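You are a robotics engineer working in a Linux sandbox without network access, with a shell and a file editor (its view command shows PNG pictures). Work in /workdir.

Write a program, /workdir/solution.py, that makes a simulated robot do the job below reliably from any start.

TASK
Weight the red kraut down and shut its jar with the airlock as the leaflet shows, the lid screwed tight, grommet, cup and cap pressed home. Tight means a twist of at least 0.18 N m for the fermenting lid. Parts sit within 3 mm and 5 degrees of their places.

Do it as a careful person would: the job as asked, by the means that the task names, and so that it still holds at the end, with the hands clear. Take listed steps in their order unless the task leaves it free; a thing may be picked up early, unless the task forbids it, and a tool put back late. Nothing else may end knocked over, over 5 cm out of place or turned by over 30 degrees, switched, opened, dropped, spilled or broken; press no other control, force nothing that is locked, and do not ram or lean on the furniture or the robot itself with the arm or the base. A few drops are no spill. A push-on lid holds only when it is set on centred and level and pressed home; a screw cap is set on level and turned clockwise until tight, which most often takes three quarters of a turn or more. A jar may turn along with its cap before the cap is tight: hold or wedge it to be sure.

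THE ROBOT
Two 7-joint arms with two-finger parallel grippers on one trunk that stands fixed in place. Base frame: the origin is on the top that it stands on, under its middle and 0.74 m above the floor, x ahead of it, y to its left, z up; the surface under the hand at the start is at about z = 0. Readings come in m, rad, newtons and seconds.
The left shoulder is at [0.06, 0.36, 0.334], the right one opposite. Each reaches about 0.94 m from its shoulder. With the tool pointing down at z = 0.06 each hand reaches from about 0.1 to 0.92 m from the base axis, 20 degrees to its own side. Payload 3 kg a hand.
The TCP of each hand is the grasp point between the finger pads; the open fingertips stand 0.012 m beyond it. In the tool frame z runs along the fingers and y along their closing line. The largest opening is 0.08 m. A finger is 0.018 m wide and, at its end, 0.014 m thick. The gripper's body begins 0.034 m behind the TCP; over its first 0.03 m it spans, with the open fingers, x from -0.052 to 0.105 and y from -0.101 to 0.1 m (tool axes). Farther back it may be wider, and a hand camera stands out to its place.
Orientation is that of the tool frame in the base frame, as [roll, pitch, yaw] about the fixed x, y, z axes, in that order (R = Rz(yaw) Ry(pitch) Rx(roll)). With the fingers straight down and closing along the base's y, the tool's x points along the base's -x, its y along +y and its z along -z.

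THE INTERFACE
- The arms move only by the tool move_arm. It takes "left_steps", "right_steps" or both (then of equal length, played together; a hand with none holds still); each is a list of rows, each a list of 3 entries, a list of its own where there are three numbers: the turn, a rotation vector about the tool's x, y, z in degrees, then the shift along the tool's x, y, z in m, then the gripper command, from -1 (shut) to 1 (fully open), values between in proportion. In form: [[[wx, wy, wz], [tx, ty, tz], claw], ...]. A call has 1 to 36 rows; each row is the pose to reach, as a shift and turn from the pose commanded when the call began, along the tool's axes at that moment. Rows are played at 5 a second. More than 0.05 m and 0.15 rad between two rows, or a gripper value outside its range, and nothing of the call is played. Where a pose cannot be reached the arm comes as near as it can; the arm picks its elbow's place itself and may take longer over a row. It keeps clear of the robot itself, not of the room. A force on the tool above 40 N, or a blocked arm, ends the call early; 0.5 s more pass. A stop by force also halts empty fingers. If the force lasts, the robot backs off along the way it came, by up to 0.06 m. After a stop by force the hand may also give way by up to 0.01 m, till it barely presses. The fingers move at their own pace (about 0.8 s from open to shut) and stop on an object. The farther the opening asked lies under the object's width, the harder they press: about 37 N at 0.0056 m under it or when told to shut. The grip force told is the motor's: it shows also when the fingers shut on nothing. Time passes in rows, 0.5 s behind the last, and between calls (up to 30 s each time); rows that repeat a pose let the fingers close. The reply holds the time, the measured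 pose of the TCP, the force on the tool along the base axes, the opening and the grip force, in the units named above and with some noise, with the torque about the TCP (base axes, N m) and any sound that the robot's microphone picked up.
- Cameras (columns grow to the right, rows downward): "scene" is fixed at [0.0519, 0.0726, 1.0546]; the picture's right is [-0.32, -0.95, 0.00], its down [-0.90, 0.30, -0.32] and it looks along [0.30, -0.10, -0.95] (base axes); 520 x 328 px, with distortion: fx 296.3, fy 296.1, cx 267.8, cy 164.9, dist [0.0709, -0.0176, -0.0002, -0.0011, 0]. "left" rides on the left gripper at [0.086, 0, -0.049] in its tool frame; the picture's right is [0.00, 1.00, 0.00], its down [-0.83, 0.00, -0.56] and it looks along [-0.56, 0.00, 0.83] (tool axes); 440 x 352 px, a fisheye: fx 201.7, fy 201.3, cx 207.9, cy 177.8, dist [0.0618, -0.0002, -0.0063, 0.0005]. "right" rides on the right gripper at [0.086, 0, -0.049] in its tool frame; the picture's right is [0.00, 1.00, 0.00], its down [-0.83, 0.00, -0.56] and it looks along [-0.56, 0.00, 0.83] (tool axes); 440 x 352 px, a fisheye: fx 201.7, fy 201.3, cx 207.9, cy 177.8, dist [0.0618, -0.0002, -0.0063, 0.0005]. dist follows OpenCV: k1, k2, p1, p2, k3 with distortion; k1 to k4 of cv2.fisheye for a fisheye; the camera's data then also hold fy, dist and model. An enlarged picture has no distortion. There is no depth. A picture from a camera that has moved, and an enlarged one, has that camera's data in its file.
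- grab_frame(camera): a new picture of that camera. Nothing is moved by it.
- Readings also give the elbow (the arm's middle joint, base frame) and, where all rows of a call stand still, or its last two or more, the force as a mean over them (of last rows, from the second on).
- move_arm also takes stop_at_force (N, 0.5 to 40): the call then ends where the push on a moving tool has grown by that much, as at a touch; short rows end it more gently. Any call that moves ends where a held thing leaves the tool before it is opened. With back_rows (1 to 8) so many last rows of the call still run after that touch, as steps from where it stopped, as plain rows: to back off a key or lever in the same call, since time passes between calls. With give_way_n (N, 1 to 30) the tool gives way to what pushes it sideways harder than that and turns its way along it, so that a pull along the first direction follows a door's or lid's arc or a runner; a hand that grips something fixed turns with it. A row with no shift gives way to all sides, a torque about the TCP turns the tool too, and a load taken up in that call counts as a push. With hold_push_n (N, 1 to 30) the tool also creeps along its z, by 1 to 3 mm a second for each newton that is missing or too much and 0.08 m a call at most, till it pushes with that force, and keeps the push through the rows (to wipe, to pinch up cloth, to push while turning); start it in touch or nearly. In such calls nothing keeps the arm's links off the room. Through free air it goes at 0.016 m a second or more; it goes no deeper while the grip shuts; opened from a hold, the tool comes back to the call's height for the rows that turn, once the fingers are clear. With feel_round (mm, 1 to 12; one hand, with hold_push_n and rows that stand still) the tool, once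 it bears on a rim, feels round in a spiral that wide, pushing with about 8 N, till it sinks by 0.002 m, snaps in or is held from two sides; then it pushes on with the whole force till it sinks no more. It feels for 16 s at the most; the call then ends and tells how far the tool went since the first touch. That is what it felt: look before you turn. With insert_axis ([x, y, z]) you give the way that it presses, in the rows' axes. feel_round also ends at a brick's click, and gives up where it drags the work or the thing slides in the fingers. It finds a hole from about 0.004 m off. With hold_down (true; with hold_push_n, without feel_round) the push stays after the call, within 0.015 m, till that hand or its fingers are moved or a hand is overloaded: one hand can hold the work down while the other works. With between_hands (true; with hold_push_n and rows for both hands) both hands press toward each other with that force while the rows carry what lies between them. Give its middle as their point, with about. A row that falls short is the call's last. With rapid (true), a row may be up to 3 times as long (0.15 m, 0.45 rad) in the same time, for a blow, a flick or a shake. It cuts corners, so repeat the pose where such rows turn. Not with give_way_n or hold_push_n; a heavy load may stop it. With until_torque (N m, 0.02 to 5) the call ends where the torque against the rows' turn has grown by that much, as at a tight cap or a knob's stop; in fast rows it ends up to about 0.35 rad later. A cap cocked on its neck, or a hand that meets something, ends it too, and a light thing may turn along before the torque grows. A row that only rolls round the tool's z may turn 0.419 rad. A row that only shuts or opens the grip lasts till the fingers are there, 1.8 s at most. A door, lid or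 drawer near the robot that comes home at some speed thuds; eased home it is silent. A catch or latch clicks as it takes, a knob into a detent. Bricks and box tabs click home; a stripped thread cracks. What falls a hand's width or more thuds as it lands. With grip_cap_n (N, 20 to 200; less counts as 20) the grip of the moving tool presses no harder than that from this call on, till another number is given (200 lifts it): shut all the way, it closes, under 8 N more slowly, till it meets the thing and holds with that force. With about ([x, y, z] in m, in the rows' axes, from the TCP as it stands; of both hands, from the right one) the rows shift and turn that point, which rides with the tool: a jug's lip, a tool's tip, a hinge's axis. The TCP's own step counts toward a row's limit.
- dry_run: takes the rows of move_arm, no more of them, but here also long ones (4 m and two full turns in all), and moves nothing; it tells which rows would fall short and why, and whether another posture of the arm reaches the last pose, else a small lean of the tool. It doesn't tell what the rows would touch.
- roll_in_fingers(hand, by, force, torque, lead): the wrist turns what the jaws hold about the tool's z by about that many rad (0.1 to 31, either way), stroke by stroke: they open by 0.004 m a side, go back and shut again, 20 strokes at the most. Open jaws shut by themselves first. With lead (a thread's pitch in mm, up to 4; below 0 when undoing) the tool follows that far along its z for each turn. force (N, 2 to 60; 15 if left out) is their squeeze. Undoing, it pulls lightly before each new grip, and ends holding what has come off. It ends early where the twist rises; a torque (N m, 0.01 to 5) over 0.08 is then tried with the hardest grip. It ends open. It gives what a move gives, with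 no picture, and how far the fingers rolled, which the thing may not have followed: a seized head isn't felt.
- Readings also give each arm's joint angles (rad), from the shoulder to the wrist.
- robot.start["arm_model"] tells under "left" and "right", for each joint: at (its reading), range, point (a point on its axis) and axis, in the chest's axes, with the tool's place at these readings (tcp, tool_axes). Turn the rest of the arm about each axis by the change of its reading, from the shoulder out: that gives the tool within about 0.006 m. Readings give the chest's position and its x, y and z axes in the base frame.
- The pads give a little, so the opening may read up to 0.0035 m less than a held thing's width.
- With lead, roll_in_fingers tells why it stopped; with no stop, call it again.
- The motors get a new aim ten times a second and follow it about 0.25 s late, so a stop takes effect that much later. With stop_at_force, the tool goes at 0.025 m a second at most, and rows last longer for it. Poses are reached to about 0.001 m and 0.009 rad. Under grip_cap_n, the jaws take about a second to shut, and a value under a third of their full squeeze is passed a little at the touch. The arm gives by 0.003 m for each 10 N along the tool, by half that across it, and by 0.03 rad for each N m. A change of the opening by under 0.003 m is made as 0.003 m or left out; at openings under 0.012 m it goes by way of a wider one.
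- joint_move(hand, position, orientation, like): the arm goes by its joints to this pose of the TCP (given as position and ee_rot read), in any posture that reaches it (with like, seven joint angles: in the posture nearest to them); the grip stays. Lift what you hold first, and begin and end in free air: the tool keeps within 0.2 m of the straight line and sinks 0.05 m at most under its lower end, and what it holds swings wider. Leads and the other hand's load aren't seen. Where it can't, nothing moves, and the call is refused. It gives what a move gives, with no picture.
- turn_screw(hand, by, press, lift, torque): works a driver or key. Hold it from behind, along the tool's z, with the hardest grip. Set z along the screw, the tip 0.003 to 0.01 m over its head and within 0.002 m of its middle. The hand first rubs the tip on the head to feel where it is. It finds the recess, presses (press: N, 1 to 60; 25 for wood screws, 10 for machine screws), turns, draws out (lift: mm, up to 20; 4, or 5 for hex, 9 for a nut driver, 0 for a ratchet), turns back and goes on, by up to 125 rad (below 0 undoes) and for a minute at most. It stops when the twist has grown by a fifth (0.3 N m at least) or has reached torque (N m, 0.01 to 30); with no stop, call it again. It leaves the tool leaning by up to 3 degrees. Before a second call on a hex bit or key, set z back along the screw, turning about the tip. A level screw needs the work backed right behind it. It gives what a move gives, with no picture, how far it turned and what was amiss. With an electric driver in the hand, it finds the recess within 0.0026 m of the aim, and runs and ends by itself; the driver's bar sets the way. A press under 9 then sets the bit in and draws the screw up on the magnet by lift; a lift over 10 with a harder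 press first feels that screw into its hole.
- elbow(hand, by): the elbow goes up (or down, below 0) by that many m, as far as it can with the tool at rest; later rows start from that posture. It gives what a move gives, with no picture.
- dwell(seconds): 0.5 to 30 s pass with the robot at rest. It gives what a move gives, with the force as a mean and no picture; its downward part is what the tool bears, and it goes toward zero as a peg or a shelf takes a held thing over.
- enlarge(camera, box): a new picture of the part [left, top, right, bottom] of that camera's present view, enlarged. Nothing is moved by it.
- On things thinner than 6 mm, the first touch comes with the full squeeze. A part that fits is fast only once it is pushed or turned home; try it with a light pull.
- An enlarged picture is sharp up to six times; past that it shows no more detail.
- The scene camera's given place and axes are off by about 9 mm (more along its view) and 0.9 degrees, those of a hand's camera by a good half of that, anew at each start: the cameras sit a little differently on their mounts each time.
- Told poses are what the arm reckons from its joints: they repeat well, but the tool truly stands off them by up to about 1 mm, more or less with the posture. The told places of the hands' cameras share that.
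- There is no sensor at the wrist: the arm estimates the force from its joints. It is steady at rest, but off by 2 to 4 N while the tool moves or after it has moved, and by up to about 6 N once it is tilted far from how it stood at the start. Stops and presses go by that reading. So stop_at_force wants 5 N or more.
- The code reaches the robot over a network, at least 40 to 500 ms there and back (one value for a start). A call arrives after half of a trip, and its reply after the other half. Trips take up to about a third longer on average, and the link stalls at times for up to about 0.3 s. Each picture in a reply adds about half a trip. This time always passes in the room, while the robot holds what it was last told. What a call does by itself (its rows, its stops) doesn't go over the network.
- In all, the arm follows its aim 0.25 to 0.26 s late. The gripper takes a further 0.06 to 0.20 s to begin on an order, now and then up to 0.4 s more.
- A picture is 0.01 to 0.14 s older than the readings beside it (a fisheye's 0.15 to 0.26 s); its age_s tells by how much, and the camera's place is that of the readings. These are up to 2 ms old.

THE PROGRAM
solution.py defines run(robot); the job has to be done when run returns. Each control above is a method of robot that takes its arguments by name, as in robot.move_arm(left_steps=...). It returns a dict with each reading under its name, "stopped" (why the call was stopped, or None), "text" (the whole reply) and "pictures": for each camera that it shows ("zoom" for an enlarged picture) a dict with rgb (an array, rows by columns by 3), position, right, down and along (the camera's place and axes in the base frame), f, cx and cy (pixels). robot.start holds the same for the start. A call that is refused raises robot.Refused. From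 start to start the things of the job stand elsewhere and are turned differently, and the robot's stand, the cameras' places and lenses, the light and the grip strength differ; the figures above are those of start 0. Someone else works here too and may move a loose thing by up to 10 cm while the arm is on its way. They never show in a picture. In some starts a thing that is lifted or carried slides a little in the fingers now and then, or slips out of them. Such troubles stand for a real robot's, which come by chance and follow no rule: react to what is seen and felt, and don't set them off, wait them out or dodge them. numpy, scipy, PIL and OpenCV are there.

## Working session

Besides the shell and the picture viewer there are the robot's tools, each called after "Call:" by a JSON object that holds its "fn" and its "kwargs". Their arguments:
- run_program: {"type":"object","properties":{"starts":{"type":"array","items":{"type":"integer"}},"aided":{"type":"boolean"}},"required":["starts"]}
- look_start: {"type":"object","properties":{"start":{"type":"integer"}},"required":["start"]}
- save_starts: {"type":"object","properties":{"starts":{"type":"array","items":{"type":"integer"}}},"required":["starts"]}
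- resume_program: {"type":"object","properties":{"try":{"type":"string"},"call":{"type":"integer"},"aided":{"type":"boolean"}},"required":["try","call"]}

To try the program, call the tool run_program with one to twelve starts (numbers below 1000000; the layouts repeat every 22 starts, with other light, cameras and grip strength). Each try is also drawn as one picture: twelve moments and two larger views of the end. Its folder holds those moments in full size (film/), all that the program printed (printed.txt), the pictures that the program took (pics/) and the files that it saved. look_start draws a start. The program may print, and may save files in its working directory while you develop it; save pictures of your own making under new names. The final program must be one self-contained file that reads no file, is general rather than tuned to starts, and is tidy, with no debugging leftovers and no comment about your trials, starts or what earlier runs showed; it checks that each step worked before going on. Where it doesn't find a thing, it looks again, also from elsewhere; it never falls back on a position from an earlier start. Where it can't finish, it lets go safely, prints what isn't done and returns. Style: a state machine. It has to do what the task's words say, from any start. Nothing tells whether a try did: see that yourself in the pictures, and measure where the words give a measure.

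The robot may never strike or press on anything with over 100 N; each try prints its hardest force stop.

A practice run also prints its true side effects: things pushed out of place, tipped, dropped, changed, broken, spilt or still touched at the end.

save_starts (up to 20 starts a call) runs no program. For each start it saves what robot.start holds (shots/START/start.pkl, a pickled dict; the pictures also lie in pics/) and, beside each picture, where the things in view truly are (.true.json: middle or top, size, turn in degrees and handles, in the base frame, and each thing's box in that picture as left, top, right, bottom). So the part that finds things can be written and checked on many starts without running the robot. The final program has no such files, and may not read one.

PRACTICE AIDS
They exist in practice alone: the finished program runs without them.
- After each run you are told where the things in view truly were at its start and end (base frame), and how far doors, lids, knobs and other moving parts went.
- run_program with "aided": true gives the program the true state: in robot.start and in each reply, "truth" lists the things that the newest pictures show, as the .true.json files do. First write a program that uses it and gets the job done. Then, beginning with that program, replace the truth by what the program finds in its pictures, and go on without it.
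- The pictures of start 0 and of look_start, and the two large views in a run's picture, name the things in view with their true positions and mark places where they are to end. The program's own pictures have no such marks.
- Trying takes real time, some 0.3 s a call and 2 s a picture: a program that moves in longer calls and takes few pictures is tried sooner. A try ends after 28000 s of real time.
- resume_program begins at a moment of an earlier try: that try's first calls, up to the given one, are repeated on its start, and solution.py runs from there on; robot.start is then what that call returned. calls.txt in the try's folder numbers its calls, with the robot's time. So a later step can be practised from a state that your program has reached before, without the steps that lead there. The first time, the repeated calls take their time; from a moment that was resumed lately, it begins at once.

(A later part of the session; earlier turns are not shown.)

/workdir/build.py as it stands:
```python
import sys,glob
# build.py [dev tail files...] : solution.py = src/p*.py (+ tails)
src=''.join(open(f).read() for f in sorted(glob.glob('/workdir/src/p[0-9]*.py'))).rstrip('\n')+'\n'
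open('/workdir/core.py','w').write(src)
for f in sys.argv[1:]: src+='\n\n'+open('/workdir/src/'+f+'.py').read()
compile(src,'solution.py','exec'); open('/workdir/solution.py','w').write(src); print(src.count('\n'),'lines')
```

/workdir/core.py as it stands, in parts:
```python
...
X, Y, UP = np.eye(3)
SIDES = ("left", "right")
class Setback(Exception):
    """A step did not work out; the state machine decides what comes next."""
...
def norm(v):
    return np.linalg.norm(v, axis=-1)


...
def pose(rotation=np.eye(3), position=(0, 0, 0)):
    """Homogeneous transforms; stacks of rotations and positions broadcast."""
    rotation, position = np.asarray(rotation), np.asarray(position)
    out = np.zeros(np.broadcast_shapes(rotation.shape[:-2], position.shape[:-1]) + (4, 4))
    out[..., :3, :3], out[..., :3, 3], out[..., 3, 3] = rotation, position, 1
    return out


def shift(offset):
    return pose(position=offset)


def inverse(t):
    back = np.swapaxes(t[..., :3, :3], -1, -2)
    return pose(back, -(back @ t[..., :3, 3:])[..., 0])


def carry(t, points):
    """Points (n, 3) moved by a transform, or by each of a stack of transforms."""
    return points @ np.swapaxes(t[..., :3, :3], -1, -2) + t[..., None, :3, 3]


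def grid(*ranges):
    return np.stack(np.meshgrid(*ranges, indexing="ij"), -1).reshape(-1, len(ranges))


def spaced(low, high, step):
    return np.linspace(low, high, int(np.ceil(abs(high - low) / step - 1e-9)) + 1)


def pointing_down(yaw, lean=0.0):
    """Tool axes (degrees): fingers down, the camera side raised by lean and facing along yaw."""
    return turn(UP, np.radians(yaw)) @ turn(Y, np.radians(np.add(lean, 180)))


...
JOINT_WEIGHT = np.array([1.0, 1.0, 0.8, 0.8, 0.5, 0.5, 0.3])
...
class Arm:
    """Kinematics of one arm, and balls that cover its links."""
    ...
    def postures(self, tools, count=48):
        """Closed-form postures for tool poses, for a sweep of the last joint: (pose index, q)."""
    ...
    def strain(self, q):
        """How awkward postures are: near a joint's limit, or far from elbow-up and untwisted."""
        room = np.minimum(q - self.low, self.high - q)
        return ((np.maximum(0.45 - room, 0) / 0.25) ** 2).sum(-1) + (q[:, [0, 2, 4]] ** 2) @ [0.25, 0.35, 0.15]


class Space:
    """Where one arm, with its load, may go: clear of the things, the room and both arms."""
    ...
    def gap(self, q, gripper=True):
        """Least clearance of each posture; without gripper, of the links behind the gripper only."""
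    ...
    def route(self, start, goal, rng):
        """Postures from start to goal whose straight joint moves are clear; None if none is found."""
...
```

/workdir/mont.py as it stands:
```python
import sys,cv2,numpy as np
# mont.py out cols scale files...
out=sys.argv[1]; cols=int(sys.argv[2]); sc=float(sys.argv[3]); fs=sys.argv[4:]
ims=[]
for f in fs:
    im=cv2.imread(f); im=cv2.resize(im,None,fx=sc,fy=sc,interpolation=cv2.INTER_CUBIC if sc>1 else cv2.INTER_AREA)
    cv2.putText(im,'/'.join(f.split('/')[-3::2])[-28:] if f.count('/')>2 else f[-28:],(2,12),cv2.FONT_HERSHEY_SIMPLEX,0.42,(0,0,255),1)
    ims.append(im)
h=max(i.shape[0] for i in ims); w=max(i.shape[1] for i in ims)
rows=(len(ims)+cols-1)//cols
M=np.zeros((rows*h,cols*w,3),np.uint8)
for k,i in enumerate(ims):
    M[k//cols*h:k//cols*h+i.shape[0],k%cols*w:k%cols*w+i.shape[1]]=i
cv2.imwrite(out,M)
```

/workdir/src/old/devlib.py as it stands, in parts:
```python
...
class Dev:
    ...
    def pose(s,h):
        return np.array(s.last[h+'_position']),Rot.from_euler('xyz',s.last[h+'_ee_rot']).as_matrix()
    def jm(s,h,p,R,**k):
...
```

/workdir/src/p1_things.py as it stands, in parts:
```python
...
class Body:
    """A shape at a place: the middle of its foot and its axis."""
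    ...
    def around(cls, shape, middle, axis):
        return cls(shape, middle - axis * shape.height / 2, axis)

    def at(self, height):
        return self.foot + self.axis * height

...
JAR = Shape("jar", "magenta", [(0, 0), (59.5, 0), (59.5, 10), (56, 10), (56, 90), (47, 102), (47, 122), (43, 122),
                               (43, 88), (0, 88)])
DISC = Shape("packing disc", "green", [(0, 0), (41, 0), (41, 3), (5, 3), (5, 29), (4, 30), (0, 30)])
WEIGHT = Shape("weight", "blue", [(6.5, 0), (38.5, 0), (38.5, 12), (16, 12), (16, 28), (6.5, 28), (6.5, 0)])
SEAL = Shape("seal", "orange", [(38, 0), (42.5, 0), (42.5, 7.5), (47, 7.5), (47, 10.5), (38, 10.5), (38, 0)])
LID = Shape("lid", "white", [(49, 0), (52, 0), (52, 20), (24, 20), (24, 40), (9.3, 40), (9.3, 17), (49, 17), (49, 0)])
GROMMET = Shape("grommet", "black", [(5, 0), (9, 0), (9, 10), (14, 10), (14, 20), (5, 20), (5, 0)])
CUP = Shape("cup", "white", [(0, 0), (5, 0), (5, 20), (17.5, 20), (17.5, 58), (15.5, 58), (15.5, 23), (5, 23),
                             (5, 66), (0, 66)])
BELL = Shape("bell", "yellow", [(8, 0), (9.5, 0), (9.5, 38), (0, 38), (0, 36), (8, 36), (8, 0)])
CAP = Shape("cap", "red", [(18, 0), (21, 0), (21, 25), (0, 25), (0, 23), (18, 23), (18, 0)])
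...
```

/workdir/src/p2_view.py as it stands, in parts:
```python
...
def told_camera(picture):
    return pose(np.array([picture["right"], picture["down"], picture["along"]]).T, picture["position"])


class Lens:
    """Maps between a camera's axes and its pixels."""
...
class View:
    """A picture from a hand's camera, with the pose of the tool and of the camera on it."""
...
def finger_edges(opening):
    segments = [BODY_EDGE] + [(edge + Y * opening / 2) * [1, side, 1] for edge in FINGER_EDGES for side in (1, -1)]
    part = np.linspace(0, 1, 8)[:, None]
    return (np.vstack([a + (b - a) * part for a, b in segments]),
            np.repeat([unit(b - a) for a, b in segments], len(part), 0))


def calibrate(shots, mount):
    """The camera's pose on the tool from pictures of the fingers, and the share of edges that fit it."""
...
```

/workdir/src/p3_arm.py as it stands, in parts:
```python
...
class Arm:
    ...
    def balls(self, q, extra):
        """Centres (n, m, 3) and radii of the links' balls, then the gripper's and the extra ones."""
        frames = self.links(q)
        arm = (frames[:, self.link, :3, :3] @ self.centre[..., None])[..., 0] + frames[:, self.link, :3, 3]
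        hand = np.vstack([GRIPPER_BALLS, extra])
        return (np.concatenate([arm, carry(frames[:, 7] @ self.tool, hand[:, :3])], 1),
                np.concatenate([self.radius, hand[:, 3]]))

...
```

```bash
cd /workdir/src && cat > p4_hand.py <<'EOF'
# ---------------------------------------------------------------- the hands

OPEN = 0.08                           # the largest opening
NO_BALLS = np.zeros((0, 4))


class Hand:
    """Moves one arm and takes its camera's pictures. Both hands share one set of readings."""

    def __init__(self, robot, side, readings):
        self.robot, self.side, self.readings = robot, side, readings
        self.arm = Arm(side, robot.start)
        self.outward = 1 if side == "left" else -1
        self.asked_opening = OPEN
        self.load = None              # what the hand holds, as a body in the tool's axes
        picture = robot.start["pictures"].get(side) or self.call("grab_frame", camera=side)["pictures"][side]
        self.lens = Lens(picture)
        self.mount = self.told_mount = inverse(self.tool) @ told_camera(picture)

    def call(self, control, **arguments):
        try:
            reply = getattr(self.robot, control)(**arguments)
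        except self.robot.Refused as refusal:
            raise Setback(f"{control} was refused: {refusal}") from None
        self.readings.update(reply)
        return reply

    def reading(self, name):
        return np.array(self.readings[f"{self.side}_{name}"], float)

    @property
    def tool(self):
        return pose(Rotation.from_euler("xyz", self.reading("ee_rot")).as_matrix(), self.reading("position"))

    @property
    def posture(self):
        return self.reading("joint angles")

    @property
    def opening(self):
        return float(self.reading("width"))

    def extra_balls(self, opening=None, load=None):
        """Balls that cover the fingers and the load."""
        half = (self.opening if opening is None else opening) / 2
        balls = [[0, side * (half + out), z, radius]
                 for side in (1, -1) for out, z, radius in ((0.007, 0.002, 0.014), (0.014, -0.02, 0.018))]
        load = load or self.load
        if load:
            points = load.points()
            cells = np.unique(np.floor((points - points.min(0)) / 0.03), axis=0, return_inverse=True)[1].ravel()
            for cell in range(cells.max() + 1):
                centre = points[cells == cell].mean(0)
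                balls.append([*centre, norm(points[cells == cell] - centre).max()])
        return np.array(balls)

    def balls(self):
        centres, radii = self.arm.balls(self.posture[None], self.extra_balls())
        return centres[0], radii

    def rows(self, goal, step, hold):
        """Rows along the straight line from the tool's pose to the goal."""
        change = inverse(self.tool) @ goal
        spin, offset = Rotation.from_matrix(change[:3, :3]).as_rotvec(degrees=True), change[:3, 3]
        count = int(np.ceil(max(min(norm(offset) / step, 36 - hold), norm(offset) / 0.048, norm(spin) / 7, 1)))
        claw = float(np.clip(2 * self.asked_opening / OPEN - 1, -1, 1))
        return [[(spin * part).tolist(), (offset * part).tolist(), claw]
                for part in np.minimum(np.arange(1, count + hold + 1) / count, 1)]

    def line(self, goal, step=0.025, hold=0, **options):
        return self.call("move_arm", **{f"{self.side}_steps": self.rows(goal, step, hold)}, **options)

    def can_reach(self, goal):
        reply = self.call("dry_run", **{f"{self.side}_steps": self.rows(goal, 0.025, 0)})
        return not reply.get(f"{self.side} hand would fall short")

    def set_opening(self, opening, **options):
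        self.asked_opening = min(opening, OPEN)
        claw = 2 * self.asked_opening / OPEN - 1
        return self.call("move_arm", **{f"{self.side}_steps": [[[0, 0, 0], [0, 0, 0], claw]] * 3}, **options)

    def hop(self, start, goal):
        """A straight move of the joints, in pieces over which the tool stays near its chord."""
        tools = self.arm.tools(np.linspace(start, goal, 9))
        path = tools[:, :3, 3]
        if (norm(path - np.linspace(path[0], path[-1], 9)).max() > 0.08 or abs(goal - start).max() > 1.8
                or path[:, 2].min() < path[[0, -1], 2].min() - 0.02):
            self.hop(start, (start + goal) / 2)
            self.hop((start + goal) / 2, goal)
            return
        reply = self.call("joint_move", hand=self.side, position=path[-1].tolist(), like=goal.tolist(),
                          orientation=Rotation.from_matrix(tools[-1, :3, :3]).as_euler("xyz").tolist())
        if reply["stopped"]:
            raise Setback(f"the {self.side} arm was stopped: {reply['stopped']}")

    def rest(self, seconds=0.5):
        self.call("dwell", seconds=seconds)

    def picture(self, points=None):
        """The camera's whole picture, or an enlargement of the part that shows the points."""
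        if points is None:
            return self.call("grab_frame", camera=self.side)["pictures"][self.side]
        pixels = self.lens.pixels(carry(inverse(self.tool @ self.mount), points))
        middle = (pixels.min(0) + pixels.max(0)) / 2
        half = np.clip(np.ptp(pixels, axis=0).max() / 2 + 8, 37, 150)
        middle = np.clip(middle, half, self.lens.size - half)
        box = [int(edge) for edge in (*(middle - half), *(middle + half))]
        return self.call("enlarge", camera=self.side, box=box)["pictures"]["zoom"]

    def view(self, points=None):
        picture = self.picture(points)
        return View(picture, told_camera(picture) @ inverse(self.told_mount), self.mount, self.opening)

    def calibrate_camera(self):
        """Finds how the camera really sits on the tool; tells whether the fingers fitted."""
        shots = []
        for opening in (0.012, 0.04, OPEN):
            self.set_opening(opening)
            self.rest()
            shots.append((self.picture(carry(self.tool, finger_edges(max(opening, 0.04))[0])), self.opening))
        mount, share = calibrate(shots, self.told_mount)
        if share > 0.5:
            self.mount = mount
        return share > 0.5


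class Rig:
    """Both hands, and what is known of the things round them."""

    def __init__(self, robot):
        self.readings = dict(robot.start)
        self.hands = [Hand(robot, side, self.readings) for side in SIDES]
        self.bodies = {}              # shape: where it was last seen, unless it is held
        self.fixtures = grid(spaced(0.45, 0.7, 0.025), spaced(-0.5, 0.45, 0.025), spaced(0.03, 0.28, 0.05))
        self.rng = np.random.default_rng(0)

    def other(self, hand):
        return self.hands[hand is self.hands[0]]

    def points(self, *but):
        return np.vstack([self.fixtures] + [body.points() for shape, body in self.bodies.items() if shape not in but])

    def space(self, hand, opening=None, load=None):
        return Space(hand.arm, hand.extra_balls(opening, load), self.points(), self.other(hand).balls())

    def travel(self, hand, posture):
        """Takes the arm to a posture, round everything that is known."""
        for _ in range(3):
            if abs(hand.posture - posture).max() < 0.02:
                return
            path = self.space(hand).route(hand.posture, posture, self.rng)
            if path is None:
                continue
            for stop in path[1:]:
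                hand.hop(hand.posture, stop)
                if stop is not path[-1] and abs(hand.posture - stop).max() > 0.3:
                    break
            if norm(hand.tool[:3, 3] - hand.arm.tools(posture[None])[0, :3, 3]) < 0.01:
                return
        raise Setback(f"no free way for the {hand.side} arm")

    def ranked(self, hand, tools, costs=0.0, space=None, gripper=True, each=3):
        """Clear postures for the tool poses, the best first: (cost, pose index, posture)."""
        index, q = hand.arm.postures(tools, 120)
        cost = (costs + np.zeros(len(tools)))[index] + hand.arm.strain(q) + 0.25 * norm((q - hand.posture) * JOINT_WEIGHT)
        order = np.argsort(cost)
        space, taken = space or self.space(hand), np.zeros(len(tools), int)
        for chunk in np.array_split(order, len(order) // 300 + 1):
            chunk = chunk[taken[index[chunk]] < each]
            for i in chunk[space.gap(q[chunk], gripper) > 0.008] if len(chunk) else ():
                taken[index[i]] += 1
                if taken[index[i]] <= each:
                    yield cost[i], index[i], q[i]

    def go(self, hand, tools, costs=0.0):
        """Takes the hand to the best of the tool poses that it can get to; tells which."""
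        trouble = Setback(f"the {hand.side} hand cannot get there")
        for _, index, posture in itertools.islice(self.ranked(hand, tools, costs, each=1), 5):
            try:
                self.travel(hand, posture)
                return index
            except Setback as setback:
                trouble = setback
        raise trouble

    def park(self, hand):
        places = grid([0.3, 0.36], hand.outward * np.array([0.42, 0.47]), [0.36, 0.42])
        if norm(places - hand.tool[:3, 3]).min() > 0.03:
            self.go(hand, pose(pointing_down(spaced(-60, 60, 30))[:, None], places).reshape(-1, 4, 4))


EOF
sed -i 's/if stop is not path\[-1\] and abs(hand.posture - stop).max() > 0.3:/if abs(hand.posture - stop).max() > 0.3:/' p4_hand.py
cat > devlog.py <<'EOF'
import pickle, time, traceback
np.set_printoptions(precision=4, suppress=True, linewidth=200)
LOG = open('log.txt', 'w'); STORE = []; TRUTH = {}
def log(*a):
    print(*a, file=LOG, flush=True)
NAMES = {'kraut jar': JAR, 'packing disc': DISC, 'pickling weight': WEIGHT, 'jar seal': SEAL, 'fermenting lid': LID,
         'rubber grommet': GROMMET, 'airlock cup': CUP, 'airlock bell': BELL, 'airlock cap': CAP}
_call = Hand.call
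NCALL = [0]
def call(self, control, **k):
    t = time.time(); NCALL[0] += 1
    short = {a: (f'{len(v)} rows to {np.round(v[-1][0], 1)} {np.round(np.array(v[-1][1]) * 1e3, 1)} {v[-1][2]:.2f}' if a.endswith('_steps') else (np.round(v, 3).tolist() if isinstance(v, list) else v)) for a, v in k.items() if a not in ('like', 'orientation', 'hand', 'camera')}
    try:
        r = _call(self, control, **k)
    except Setback as e:
        log(f'  #{NCALL[0]} {self.side} {control} {short} REFUSED {e}'); raise
    for th in r.get('truth', []): TRUTH[th['name']] = th
    if control in ('move_arm', 'joint_move', 'roll_in_fingers'):
        extra = [l for l in r['text'].split('\n') if not l.startswith(('left_', 'right_', 'clock', 'chest'))]
        dq = f" dq {abs(self.posture - k['like']).max():.2f}" if 'like' in k else ''
        log(f"  #{NCALL[0]} t{r['clock']:.0f} {self.side} {control} {short} -> {self.reading('position')} F{self.reading('force').round(1)} T{self.reading('torque').round(2)} w{self.opening:.4f} g{self.reading('gripper_force'):.0f}{dq} {' | '.join(extra)[:400]}")
    elif control == 'dry_run' and r.get(f'{self.side} hand would fall short'):
        log(f"  #{NCALL[0]} dry {short} {r['text'][:400]}")
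    return r
Hand.call = call
_view = Hand.view
TAG = ['']
def view(self, points=None):
    picture = self.picture(points)
    args = (picture, told_camera(picture) @ inverse(self.told_mount), self.mount, self.opening)
    STORE.append((TAG[0], self.side, args, NCALL[0]))
    v = View(*args); v.number = len(STORE) - 1
    return v
Hand.view = view
def dump():
    pickle.dump(dict(store=STORE, truth=TRUTH), open('log.pkl', 'wb'))
EOF
cat > dev1.py <<'EOF'
def run(robot):
    try:
        rig = Rig(robot)
        for th in robot.start.get('truth', []): TRUTH[th['name']] = th
        for hand in rig.hands:
            log(hand.side, hand.tool[:3, 3], hand.posture, rig.space(hand).gap(hand.posture[None]))
            t = hand.tool
            if t[2, 3] < 0.37: hand.line(shift(UP * (0.37 - t[2, 3])) @ t)
            t = hand.tool
            if t[0, 3] > 0.5: hand.line(shift(X * (0.5 - t[0, 3])) @ t, step=0.04)
        for hand in rig.hands:
            rig.park(hand)
        for hand in rig.hands:
            for n, (x, y, yaw) in enumerate(((0.33, 0.30, 0), (0.26, 0.1, 0), (0.36, 0.42, 0))):
                rig.go(hand, pose(pointing_down([yaw, yaw + 10, yaw - 10], 22), [x, hand.outward * y, 0.33]), np.array([0, 1, 1]))
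                if n == 0:
                    log('calib', hand.calibrate_camera(), (inverse(hand.told_mount) @ hand.mount)[:3, 3])
                hand.rest(); TAG[0] = 'survey'; hand.view()
            rig.park(hand)
        for name, shape in NAMES.items():
            if name in TRUTH: rig.bodies[shape] = Body.around(shape, np.array(TRUTH[name]['centre']), UP)
        th = TRUTH['kraut jar leaflet']
        f = grid(spaced(-0.1, 0.1, 0.02), spaced(-0.22, 0.22, 0.02), spaced(0.01, 0.27, 0.02))
        rig.fixtures = f[f[:, 2] < (f[:, 0] + 0.11) * 1.73] + [th['centre'][0], th['centre'][1], 0]
        for hand in rig.hands:
            for shape, body in rig.bodies.items():
                if (body.foot[1] > 0.05) != (hand.side == 'left'): continue
                used = []
                for lean, back in ((0, 0.08), (-10, 0.075), (25, 0.1)):
                    yaws = spaced(-180, 165, 15)
                    back += 0.07 * (shape is JAR)
                    tools = pose(pointing_down(yaws, lean), body.at(shape.height * 0.7)) @ shift([0.03 * (shape is JAR), 0, -back])
                    cost = sum((3 * np.maximum(np.cos(np.radians(yaws - u)), 0) for u in used), np.zeros(len(yaws)))
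                    try:
                        used.append(yaws[rig.go(hand, tools, cost)])
                    except Setback as e:
                        log('setback', shape.name, e); continue
                    hand.rest(); TAG[0] = shape.name
                    hand.view(body.middle + shape.reach * 1.25 * np.vstack([np.eye(3), -np.eye(3)]))
            rig.park(hand)
    except Exception:
        log(traceback.format_exc()); print(traceback.format_exc()[-600:])
    dump()
EOF
cd /workdir && python3 build.py devlog dev1
```

```text
823 lines
```

Call:
{"fn": "run_program", "kwargs": {"starts": [0], "aided": true}}

```text
start 0: the program ran to its end; ended at 0 s after 0 calls; force stops 0; side effects: none; picture: runs/010_start0/film.png
truly, at the start (base frame, m): kraut jar middle [0.203, -0.033, 0.061], turned 104.0 degrees; packing disc middle [0.189, 0.237, 0.025], turned -22.0 degrees; pickling weight middle [0.391, 0.299, 0.024], turned 140.0 degrees; jar seal middle [0.381, 0.149, 0.015], turned 173.0 degrees; airlock bell middle [0.321, -0.121, 0.029], turned 38.0 degrees; fermenting lid middle [0.274, -0.221, 0.03], turned 113.0 degrees; rubber grommet middle [0.257, -0.387, 0.01], turned 78.0 degrees; airlock cup middle [0.391, -0.134, 0.028], turned -114.0 degrees; airlock cap middle [0.405, -0.231, 0.023], turned 75.0 degrees; kraut jar leaflet middle [0.57, 0.0, 0.133], turned -90.0 degrees; blue t-shirt middle [0.285, -0.566, 0.028], its own corners (two of the hem, then the upper outer ends) [[0.222, -0.548, 0.002], [0.251, -0.635, 0.002], [0.281, -0.662, 0.001], [0.241, -0.484, 0.001]], the middle of its top edge [0.385, -0.587, 0.002], 20% lying open
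truly, at the end (base frame, m): kraut jar middle [0.203, -0.033, 0.061], turned 104.0 degrees; packing disc middle [0.189, 0.237, 0.025], turned -22.0 degrees; pickling weight middle [0.391, 0.299, 0.024], turned 140.0 degrees; jar seal middle [0.381, 0.149, 0.015], turned 173.0 degrees; airlock bell middle [0.321, -0.121, 0.029], turned 38.0 degrees; fermenting lid middle [0.274, -0.221, 0.03], turned 113.0 degrees; rubber grommet middle [0.257, -0.387, 0.01], turned 78.0 degrees; airlock cup middle [0.391, -0.134, 0.028], turned -114.0 degrees; airlock cap middle [0.405, -0.231, 0.023], turned 75.0 degrees; kraut jar leaflet middle [0.57, 0.0, 0.133], turned -90.0 degrees; blue t-shirt middle [0.285, -0.566, 0.028], its own corners (two of the hem, then the upper outer ends) [[0.222, -0.548, 0.002], [0.251, -0.635, 0.002], [0.281, -0.662, 0.001], [0.241, -0.484, 0.001]], the middle of its top edge [0.385, -0.587, 0.002], 20% lying open
~~~~~~~^^
  File "solution.py", line 609, in balls
    centres, radii = self.arm.balls(self.posture[None], self.extra_balls())
                     ~~~~~~~~~~~~~~^^^^^^^^^^^^^^^^^^^^^^^^^^^^^^^^^^^^^^^^
  File "solution.py", line 458, in balls
    return (np.concatenate([arm, carry(frames[:, 7] @ self.tool, hand[:, :3])], 1),
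            ~~~~~~~~~~~~~~^^^^^^^^^^^^^^^^^^^^^^^^^^^^^^^^^^^^^^^^^^^^^^^^^^^^^^^^
ValueError: all the input array dimensions except for the concatenation axis must match exactly, but along dimension 0, the array at index 0 has size 16 and the array at index 1 has size 1
```

```bash
cd /workdir && python3 - <<'EOF'
import re
s=open('src/p3_arm.py').read()
s=s.replace("arm = (frames[:, self.link, :3, :3] @ self.centre[..., None])[..., 0] + frames[:, self.link, :3, 3]","arm = carry(frames[:, self.link], self.centre[:, None])[:, :, 0]")
open('src/p3_arm.py','w').write(s)
EOF
cat > mock.py <<'EOF'
# kinematic stand-in for the robot, to catch slips of the pen before a real try
import sys,pickle,json,os,glob,numpy as np
os.makedirs('/tmp/mock',exist_ok=True)
k=sys.argv[1]; start=pickle.load(open(f'/workdir/shots/{k}/start.pkl','rb'))
truth={t['name']:t for f in glob.glob(f'/workdir/shots/{k}/pics/*.true.json') for t in json.load(open(f))['things']}
zoom=[r for t,r in pickle.load(open('/workdir/runs/008_start0/log.pkl','rb')) if t=='fing_left'][0]['pictures']['zoom']
os.chdir('/tmp/mock'); exec(compile(open('/workdir/solution.py').read(),'solution.py','exec'))
class Mock:
    class Refused(Exception): pass
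    def __init__(s):
        s.start=dict(start,truth=list(truth.values())); s.r=dict(s.start); s.arm={h:Arm(h,start) for h in SIDES}
    def T(s,h): return pose(Rotation.from_euler('xyz',s.r[h+'_ee_rot']).as_matrix(),s.r[h+'_position'])
    def set(s,h,T,like):
        _,q=s.arm[h].postures(T[None],300)
        if len(q): s.r[h+'_joint angles']=q[norm(q-like).argmin()]
        s.r[h+'_position']=T[:3,3]; s.r[h+'_ee_rot']=Rotation.from_matrix(T[:3,:3]).as_euler('xyz')
    def rep(s): return dict(s.r,text='',pictures={})
    def joint_move(s,hand,position,orientation,like): s.set(hand,pose(Rotation.from_euler('xyz',orientation).as_matrix(),position),like); return s.rep()
    def move_arm(s,**k):
        for h in SIDES:
            if h+'_steps' in k:
                w,t,c=k[h+'_steps'][-1]; s.set(h,s.T(h)@pose(Rotation.from_rotvec(w,degrees=True).as_matrix(),t),s.r[h+'_joint angles']); s.r[h+'_width']=(c+1)*0.04
        return s.rep()
    def dwell(s,**k): return s.rep()
    dry_run=roll_in_fingers=dwell
    def enlarge(s,camera,box): return dict(pictures={'zoom':zoom},text='',stopped=None)
    def grab_frame(s,camera): return dict(s.rep(),pictures={camera:start['pictures'][camera]})
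run(Mock())
EOF
python3 build.py devlog dev1 && time python3 mock.py 0 && grep -v '^  #' /tmp/mock/log.txt; grep -c joint_move /tmp/mock/log.txt
```

```text
823 lines
left [0.6822 0.1512 0.3368] [ 0.265  0.332  0.07   1.611 -0.024  1.199  0.339] [-0.0271]
right [ 0.4757 -0.4343  0.384 ] [-0.161 -0.419 -0.016  2.368 -0.007  1.192 -0.171] [0.0827]
calib False [0. 0. 0.]
calib False [0. 0. 0.]
63
real	0m4.791s
user	0m4.835s
sys	0m0.155s
```

Call:
{"fn": "run_program", "kwargs": {"starts": [0], "aided": true}}

```text
start 0: the program ran to its end; ended at 235 s after 165 calls; force stops 0; side effects: none; picture: runs/011_start0/film.png
truly, at the start (base frame, m): kraut jar middle [0.203, -0.033, 0.061], turned 104.0 degrees; packing disc middle [0.189, 0.237, 0.025], turned -22.0 degrees; pickling weight middle [0.391, 0.299, 0.024], turned 140.0 degrees; jar seal middle [0.381, 0.149, 0.015], turned 173.0 degrees; airlock bell middle [0.321, -0.121, 0.029], turned 38.0 degrees; fermenting lid middle [0.274, -0.221, 0.03], turned 113.0 degrees; rubber grommet middle [0.257, -0.387, 0.01], turned 78.0 degrees; airlock cup middle [0.391, -0.134, 0.028], turned -114.0 degrees; airlock cap middle [0.405, -0.231, 0.023], turned 75.0 degrees; kraut jar leaflet middle [0.57, 0.0, 0.133], turned -90.0 degrees; blue t-shirt middle [0.285, -0.566, 0.028], its own corners (two of the hem, then the upper outer ends) [[0.222, -0.548, 0.002], [0.251, -0.635, 0.002], [0.281, -0.662, 0.001], [0.241, -0.484, 0.001]], the middle of its top edge [0.385, -0.587, 0.002], 20% lying open
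truly, at the end (base frame, m): kraut jar middle [0.203, -0.033, 0.061], turned 104.0 degrees; packing disc middle [0.189, 0.237, 0.025], turned -22.0 degrees; pickling weight middle [0.391, 0.299, 0.024], turned 140.0 degrees; jar seal middle [0.381, 0.149, 0.015], turned 173.0 degrees; airlock bell middle [0.321, -0.121, 0.029], turned 38.0 degrees; fermenting lid middle [0.315, -0.277, 0.03], turned 112.0 degrees; rubber grommet middle [0.257, -0.387, 0.01], turned 78.0 degrees; airlock cup middle [0.391, -0.134, 0.028], turned -35.0 degrees; airlock cap middle [0.405, -0.231, 0.023], turned 75.0 degrees; blue t-shirt middle [0.285, -0.566, 0.028], its own corners (two of the hem, then the upper outer ends) [[0.222, -0.548, 0.002], [0.251, -0.635, 0.002], [0.281, -0.662, 0.001], [0.241, -0.484, 0.001]], the middle of its top edge [0.385, -0.587, 0.002], 20% lying open
```

```bash
cd /workdir && grep -v '^  #' runs/011_start0/log.txt; grep '^  #' runs/011_start0/log.txt | cut -c1-230 | head -14; grep -o 'dq [0-9.]*' runs/011_start0/log.txt | tr '\n' ' '; grep REFUSED runs/011_start0/log.txt | cut -c1-300; ls runs/011_start0/pics | head -30 | tr '\n' ' '; python3 mont.py v/m.png 3 1 $(ls runs/011_start0/pics/*_left.png runs/011_start0/pics/*_right.png | grep -v 000_)
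```

```text
left [0.6822 0.1512 0.3368] [ 0.265  0.332  0.07   1.611 -0.024  1.199  0.339] [-0.0271]
right [ 0.4756 -0.4345  0.384 ] [-0.161 -0.419 -0.016  2.368 -0.007  1.192 -0.171] [0.0827]
calib True [0.0067 0.0023 0.0047]
calib True [ 0.0039  0.0003 -0.0071]
setback packing disc joint_move was refused: it found no way there; nothing moved
setback grommet joint_move was refused: it found no way there; nothing moved
  #1 t1 left move_arm {'left_steps': '2 rows to [0. 0. 0.] [  0.   -0.  -33.2] 1.00'} -> [0.6821 0.151  0.37  ] F[-1.4 -0.6 -1.9] T[ 0.18 -0.18  0.01] w0.0800 g0 left joints allow a turn about the tool's z of: [4.014, -1.745]
  #2 t3 left move_arm {'left_steps': '5 rows to [0. 0. 0.] [182.1  -0.1   0. ] 1.00'} -> [0.501  0.1509 0.3697] F[ 0.1  0.4 -0.3] T[ 0.04  0.06 -0.01] w0.0800 g0 left joints allow a turn about the tool's z of: [4.189, -1.745]
  #3 t5 left joint_move {'position': [0.36, 0.42, 0.42]} -> [0.3602 0.4197 0.4202] F[ 0.3  0.7 -0.9] T[ 0.05  0.08 -0.1 ] w0.0800 g0 dq 0.01 
  #4 t7 right joint_move {'position': [0.36, -0.42, 0.42]} -> [ 0.3599 -0.42    0.4201] F[-1.   0.8 -2.1] T[-0.02 -0.03  0.03] w0.0800 g0 dq 0.00 
  #5 t9 left joint_move {'position': [0.33, 0.3, 0.33]} -> [0.33   0.301  0.3302] F[-1.3  0.8 -0.5] T[ 0.04 -0.08 -0.2 ] w0.0800 g0 dq 0.00 
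  #6 t11 left move_arm {'left_steps': '3 rows to [0 0 0] [0. 0. 0.] -0.70'} -> [0.33   0.301  0.3301] F[-1.3  0.6 -0.5] T[ 0.06 -0.08 -0.2 ] w0.0118 g0 left joints allow a turn about the tool's z of: [4.887, -2.967]
  #9 t13 left move_arm {'left_steps': '3 rows to [0 0 0] [0. 0. 0.] 0.00'} -> [0.33   0.301  0.3301] F[-1.3  0.8 -0.5] T[ 0.04 -0.07 -0.2 ] w0.0400 g0 left joints allow a turn about the tool's z of: [4.887, -2.967]
  #12 t16 left move_arm {'left_steps': '3 rows to [0 0 0] [0. 0. 0.] 1.00'} -> [0.33   0.301  0.3301] F[-1.4  0.8 -0.5] T[ 0.04 -0.07 -0.2 ] w0.0800 g0 left joints allow a turn about the tool's z of: [4.887, -2.967]
  #17 t20 left joint_move {'position': [0.26, 0.1, 0.33]} -> [0.26   0.0999 0.3302] F[-0.7  1.5 -1.1] T[-0.03  0.15 -0.12] w0.0800 g0 dq 0.00 
  #20 t24 left joint_move {'position': [0.36, 0.42, 0.33]} -> [0.3606 0.4192 0.3299] F[ 0.3  2.5 -1. ] T[-0.09  0.12 -0.16] w0.0800 g0 dq 0.00 
  #23 t27 left joint_move {'position': [0.36, 0.42, 0.42]} -> [0.3602 0.4197 0.4199] F[ 0.7  0.  -3.6] T[ 0.08  0.01 -0.15] w0.0800 g0 dq 0.00 
  #24 t28 right joint_move {'position': [0.33, -0.3, 0.33]} -> [ 0.3298 -0.2996  0.33  ] F[-1.7  0.6 -0.9] T[ 0.02 -0.12  0.22] w0.0800 g0 dq 0.01 
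  #25 t30 right move_arm {'right_steps': '3 rows to [0 0 0] [0. 0. 0.] -0.70'} -> [ 0.3296 -0.2996  0.3298] F[-1.7  0.5 -0.9] T[ 0.03 -0.11  0.22] w0.0115 g0 right joints allow a turn about the tool's z of: [2.967, -4.887]
  #28 t33 right move_arm {'right_steps': '3 rows to [0 0 0] [0. 0. 0.] 0.00'} -> [ 0.3296 -0.2996  0.3298] F[-1.8  0.6 -1.1] T[ 0.02 -0.12  0.22] w0.0394 g0 right joints allow a turn about the tool's z of: [2.967, -4.887]
dq 0.01 dq 0.00 dq 0.00 dq 0.00 dq 0.00 dq 0.00 dq 0.01 dq 0.01 dq 0.00 dq 0.01 dq 0.01 dq 0.03 dq 0.07 dq 0.03 dq 0.01 dq 0.07 dq 0.05 dq 0.01 dq 0.03 dq 0.07 dq 0.02 dq 0.03 dq 0.13 dq 0.05 dq 0.11 dq 0.06 dq 0.05 dq 0.08 dq 0.02 dq 0.04 dq 0.00 dq 0.01 dq 0.03 dq 0.02 dq 0.02 dq 0.01 dq 0.01 dq 0.06 dq 0.02 dq 0.01 dq 0.04 dq 0.03 dq 0.02 dq 0.28 dq 0.01 dq 0.06 dq 0.02 dq 0.04 dq 0.09 dq 0.24 dq 0.03 dq 0.06 dq 0.20 dq 0.01 dq 0.06 dq 0.16 dq 0.05 dq 0.06 dq 0.01 dq 0.01 dq 0.02 dq 0.06 dq 0.03 dq 0.20 dq 0.14 dq 0.04 dq 0.07 dq 0.09 dq 0.04 dq 0.10 dq 0.09 dq 0.01   #46 left joint_move {'position': [0.189, 0.237, 0.111]} REFUSED joint_move was refused: it found no way there; nothing moved
  #48 left joint_move {'position': [0.189, 0.237, 0.111]} REFUSED joint_move was refused: it found no way there; nothing moved
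  #49 left joint_move {'position': [0.189, 0.237, 0.111]} REFUSED joint_move was refused: it found no way there; nothing moved
  #50 left joint_move {'position': [0.189, 0.237, 0.111]} REFUSED joint_move was refused: it found no way there; nothing moved
  #52 left joint_move {'position': [0.189, 0.237, 0.111]} REFUSED joint_move was refused: it found no way there; nothing moved
  #53 left joint_move {'position': [0.183, 0.226, 0.105]} REFUSED joint_move was refused: it found no way there; nothing moved
  #114 right joint_move {'position': [0.254, -0.4, 0.088]} REFUSED joint_move was refused: it found no way there; nothing moved
  #118 right joint_move {'position': [0.257, -0.374, 0.088]} REFUSED joint_move was refused: it found no way there; nothing moved
  #122 right joint_move {'position': [0.25, -0.398, 0.088]} REFUSED joint_move was refused: it found no way there; nothing moved
  #126 right joint_move {'position': [0.254, -0.374, 0.088]} REFUSED joint_move was refused: it found no way there; nothing moved
  #127 right joint_move {'position': [0.26, -0.374, 0.088]} REFUSED joint_move was refused: it found no way there; nothing moved
000_left.json 000_left.png 000_right.json 000_right.png 000_scene.json 000_scene.png 010_zoom.json 010_zoom.png 013_zoom.json 013_zoom.png 017_zoom.json 017_zoom.png 019_left.json 019_left.png 023_left.json 023_left.png 026_left.json 026_left.png 032_zoom.json 032_zoom.png 036_zoom.json 036_zoom.png 039_zoom.json 039_zoom.png 042_right.json 042_right.png 045_right.json 045_right.png 049_right.json 049_right.png 
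```

View /workdir/v/m.png

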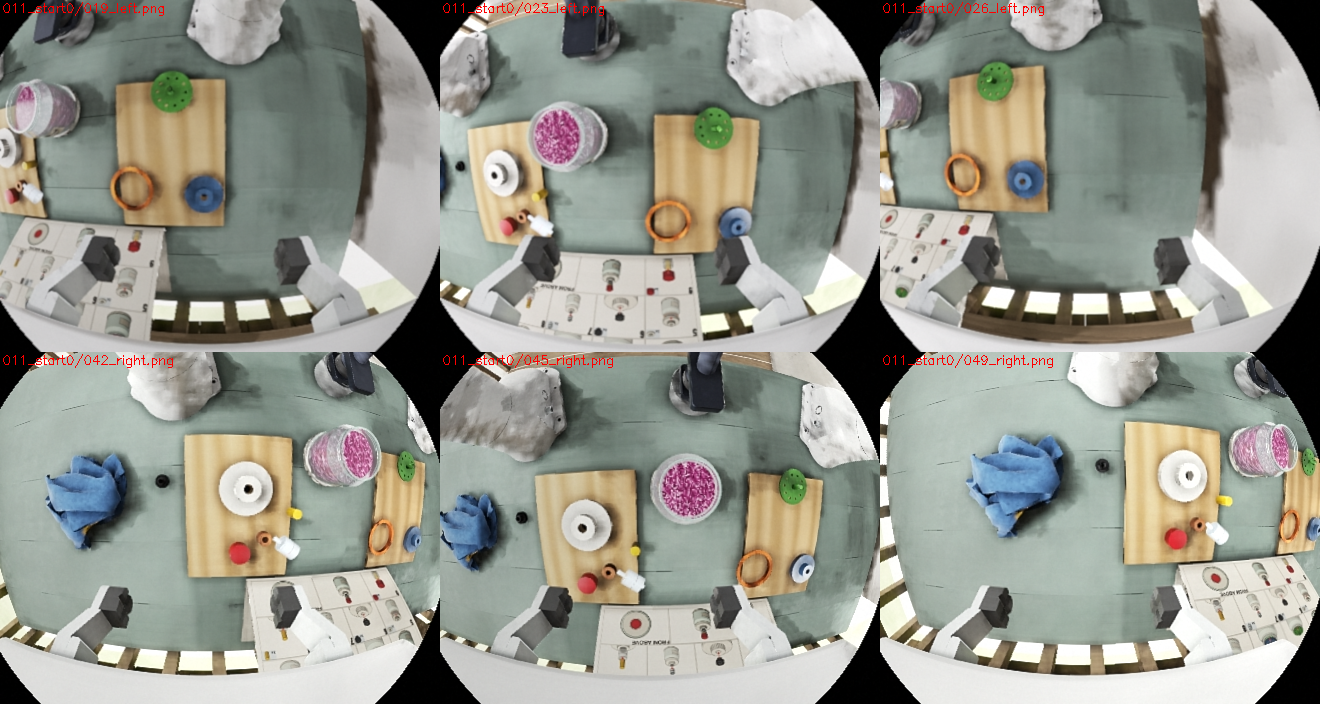

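```bash
cd /workdir && python3 mont.py v/m.png 8 0.42 $(ls runs/011_start0/pics/*_zoom.png | tail -n +7) && python3 -c "
import pickle
d=pickle.load(open('runs/011_start0/log.pkl','rb'))
for t,s,a,n in d['store']: print(t,s,a[0]['rgb'].shape[:2],round(a[0]['f']),round(a[0]['cx']),round(a[0]['cy']),end=' | ')
"
```

```text
survey left (352, 440) 202 208 178 | survey left (352, 440) 202 208 178 | survey left (352, 440) 202 208 178 | survey right (352, 440) 202 208 178 | survey right (352, 440) 202 208 178 | survey right (352, 440) 202 208 178 | packing disc left (440, 440) 531 232 253 | packing disc left (440, 440) 797 256 312 | weight left (440, 440) 688 256 259 | weight left (440, 440) 554 258 252 | weight left (440, 440) 831 258 320 | seal left (440, 440) 466 244 278 | seal left (440, 440) 480 228 240 | seal left (440, 440) 518 243 288 | jar right (440, 440) 541 237 300 | jar right (440, 440) 503 235 270 | jar right (440, 440) 469 230 297 | lid right (440, 440) 545 243 234 | lid right (440, 440) 443 221 240 | lid right (440, 440) 508 235 280 | grommet right (440, 440) 1170 256 273 | grommet right (440, 440) 1163 256 327 | cup right (440, 440) 690 250 292 | cup right (440, 440) 668 249 275 | cup right (440, 440) 759 240 302 | bell right (440, 440) 1167 267 291 | bell right (440, 440) 1169 268 267 | bell right (440, 440) 1165 250 327 | cap right (440, 440) 1169 261 267 | cap right (440, 440) 952 260 249 | cap right (440, 440) 1163 256 327 | 
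```

View /workdir/v/m.png

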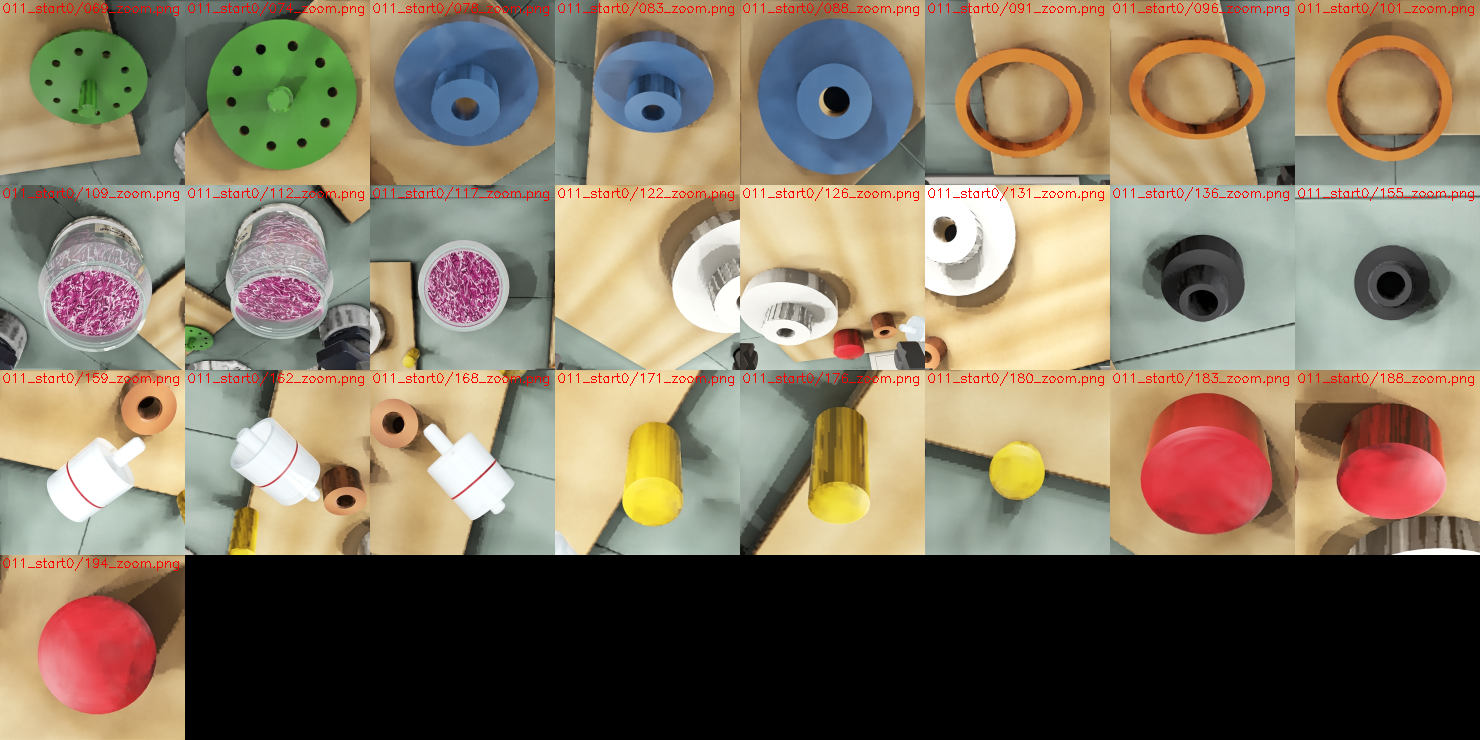

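```bash
cd /workdir && python3 - <<'EOF'
s=open('src/devlog.py').read()
s=s.replace("""    try:
        r = _call(self, control, **k)
    except Setback as e:
""","""    q0 = self.posture
    try:
        r = _call(self, control, **k)
        if 'like' in k: HOPS.append((self.side, q0, np.array(k['like']), self.posture))
    except Setback as e:
        if 'like' in k: HOPS.append((self.side, q0, np.array(k['like']), None))
""").replace("TRUTH = {}","TRUTH = {}; HOPS = []").replace("store=STORE,","store=STORE, hops=HOPS,").replace("args, NCALL[0]))","args, NCALL[0], dict(TRUTH)))")
s=s.replace("""('left_', 'right_', 'clock', 'chest'))]""","""('left_', 'right_', 'clock', 'chest', 'left joints allow', 'right joints allow'))]""")
open('src/devlog.py','w').write(s)
s=open('src/dev1.py').read()
s=s.replace("""                    yaws = spaced(-180, 165, 15)
""","""                    yaws = spaced(-180, 165, 15)
                    name = [n for n in NAMES if NAMES[n] is shape][0]
                    body = rig.bodies[shape] = Body.around(shape, np.array(TRUTH[name]['centre']), UP)
""").replace("""                    hand.rest(); TAG[0] = shape.name
""","""                    hand.picture(); TAG[0] = shape.name
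                    body = Body.around(shape, np.array(TRUTH[name]['centre']), UP)
""").replace("for shape, body in rig.bodies.items():","for shape, body in list(rig.bodies.items()):")
open('src/dev1.py','w').write(s)
EOF
python3 build.py devlog dev1 && python3 mock.py 3 && grep -v '^  #' /tmp/mock/log.txt
```

```text
829 lines
left [0.553  0.0876 0.3005] [ 0.393  0.077  0.113  2.058 -0.01   1.007  0.513] [0.0063]
right [ 0.4725 -0.4118  0.3452] [-0.124 -0.412 -0.002  2.464  0.     1.091 -0.126] [0.0494]
calib False [0. 0. 0.]
calib False [0. 0. 0.]
setback packing disc the left hand cannot get there
```

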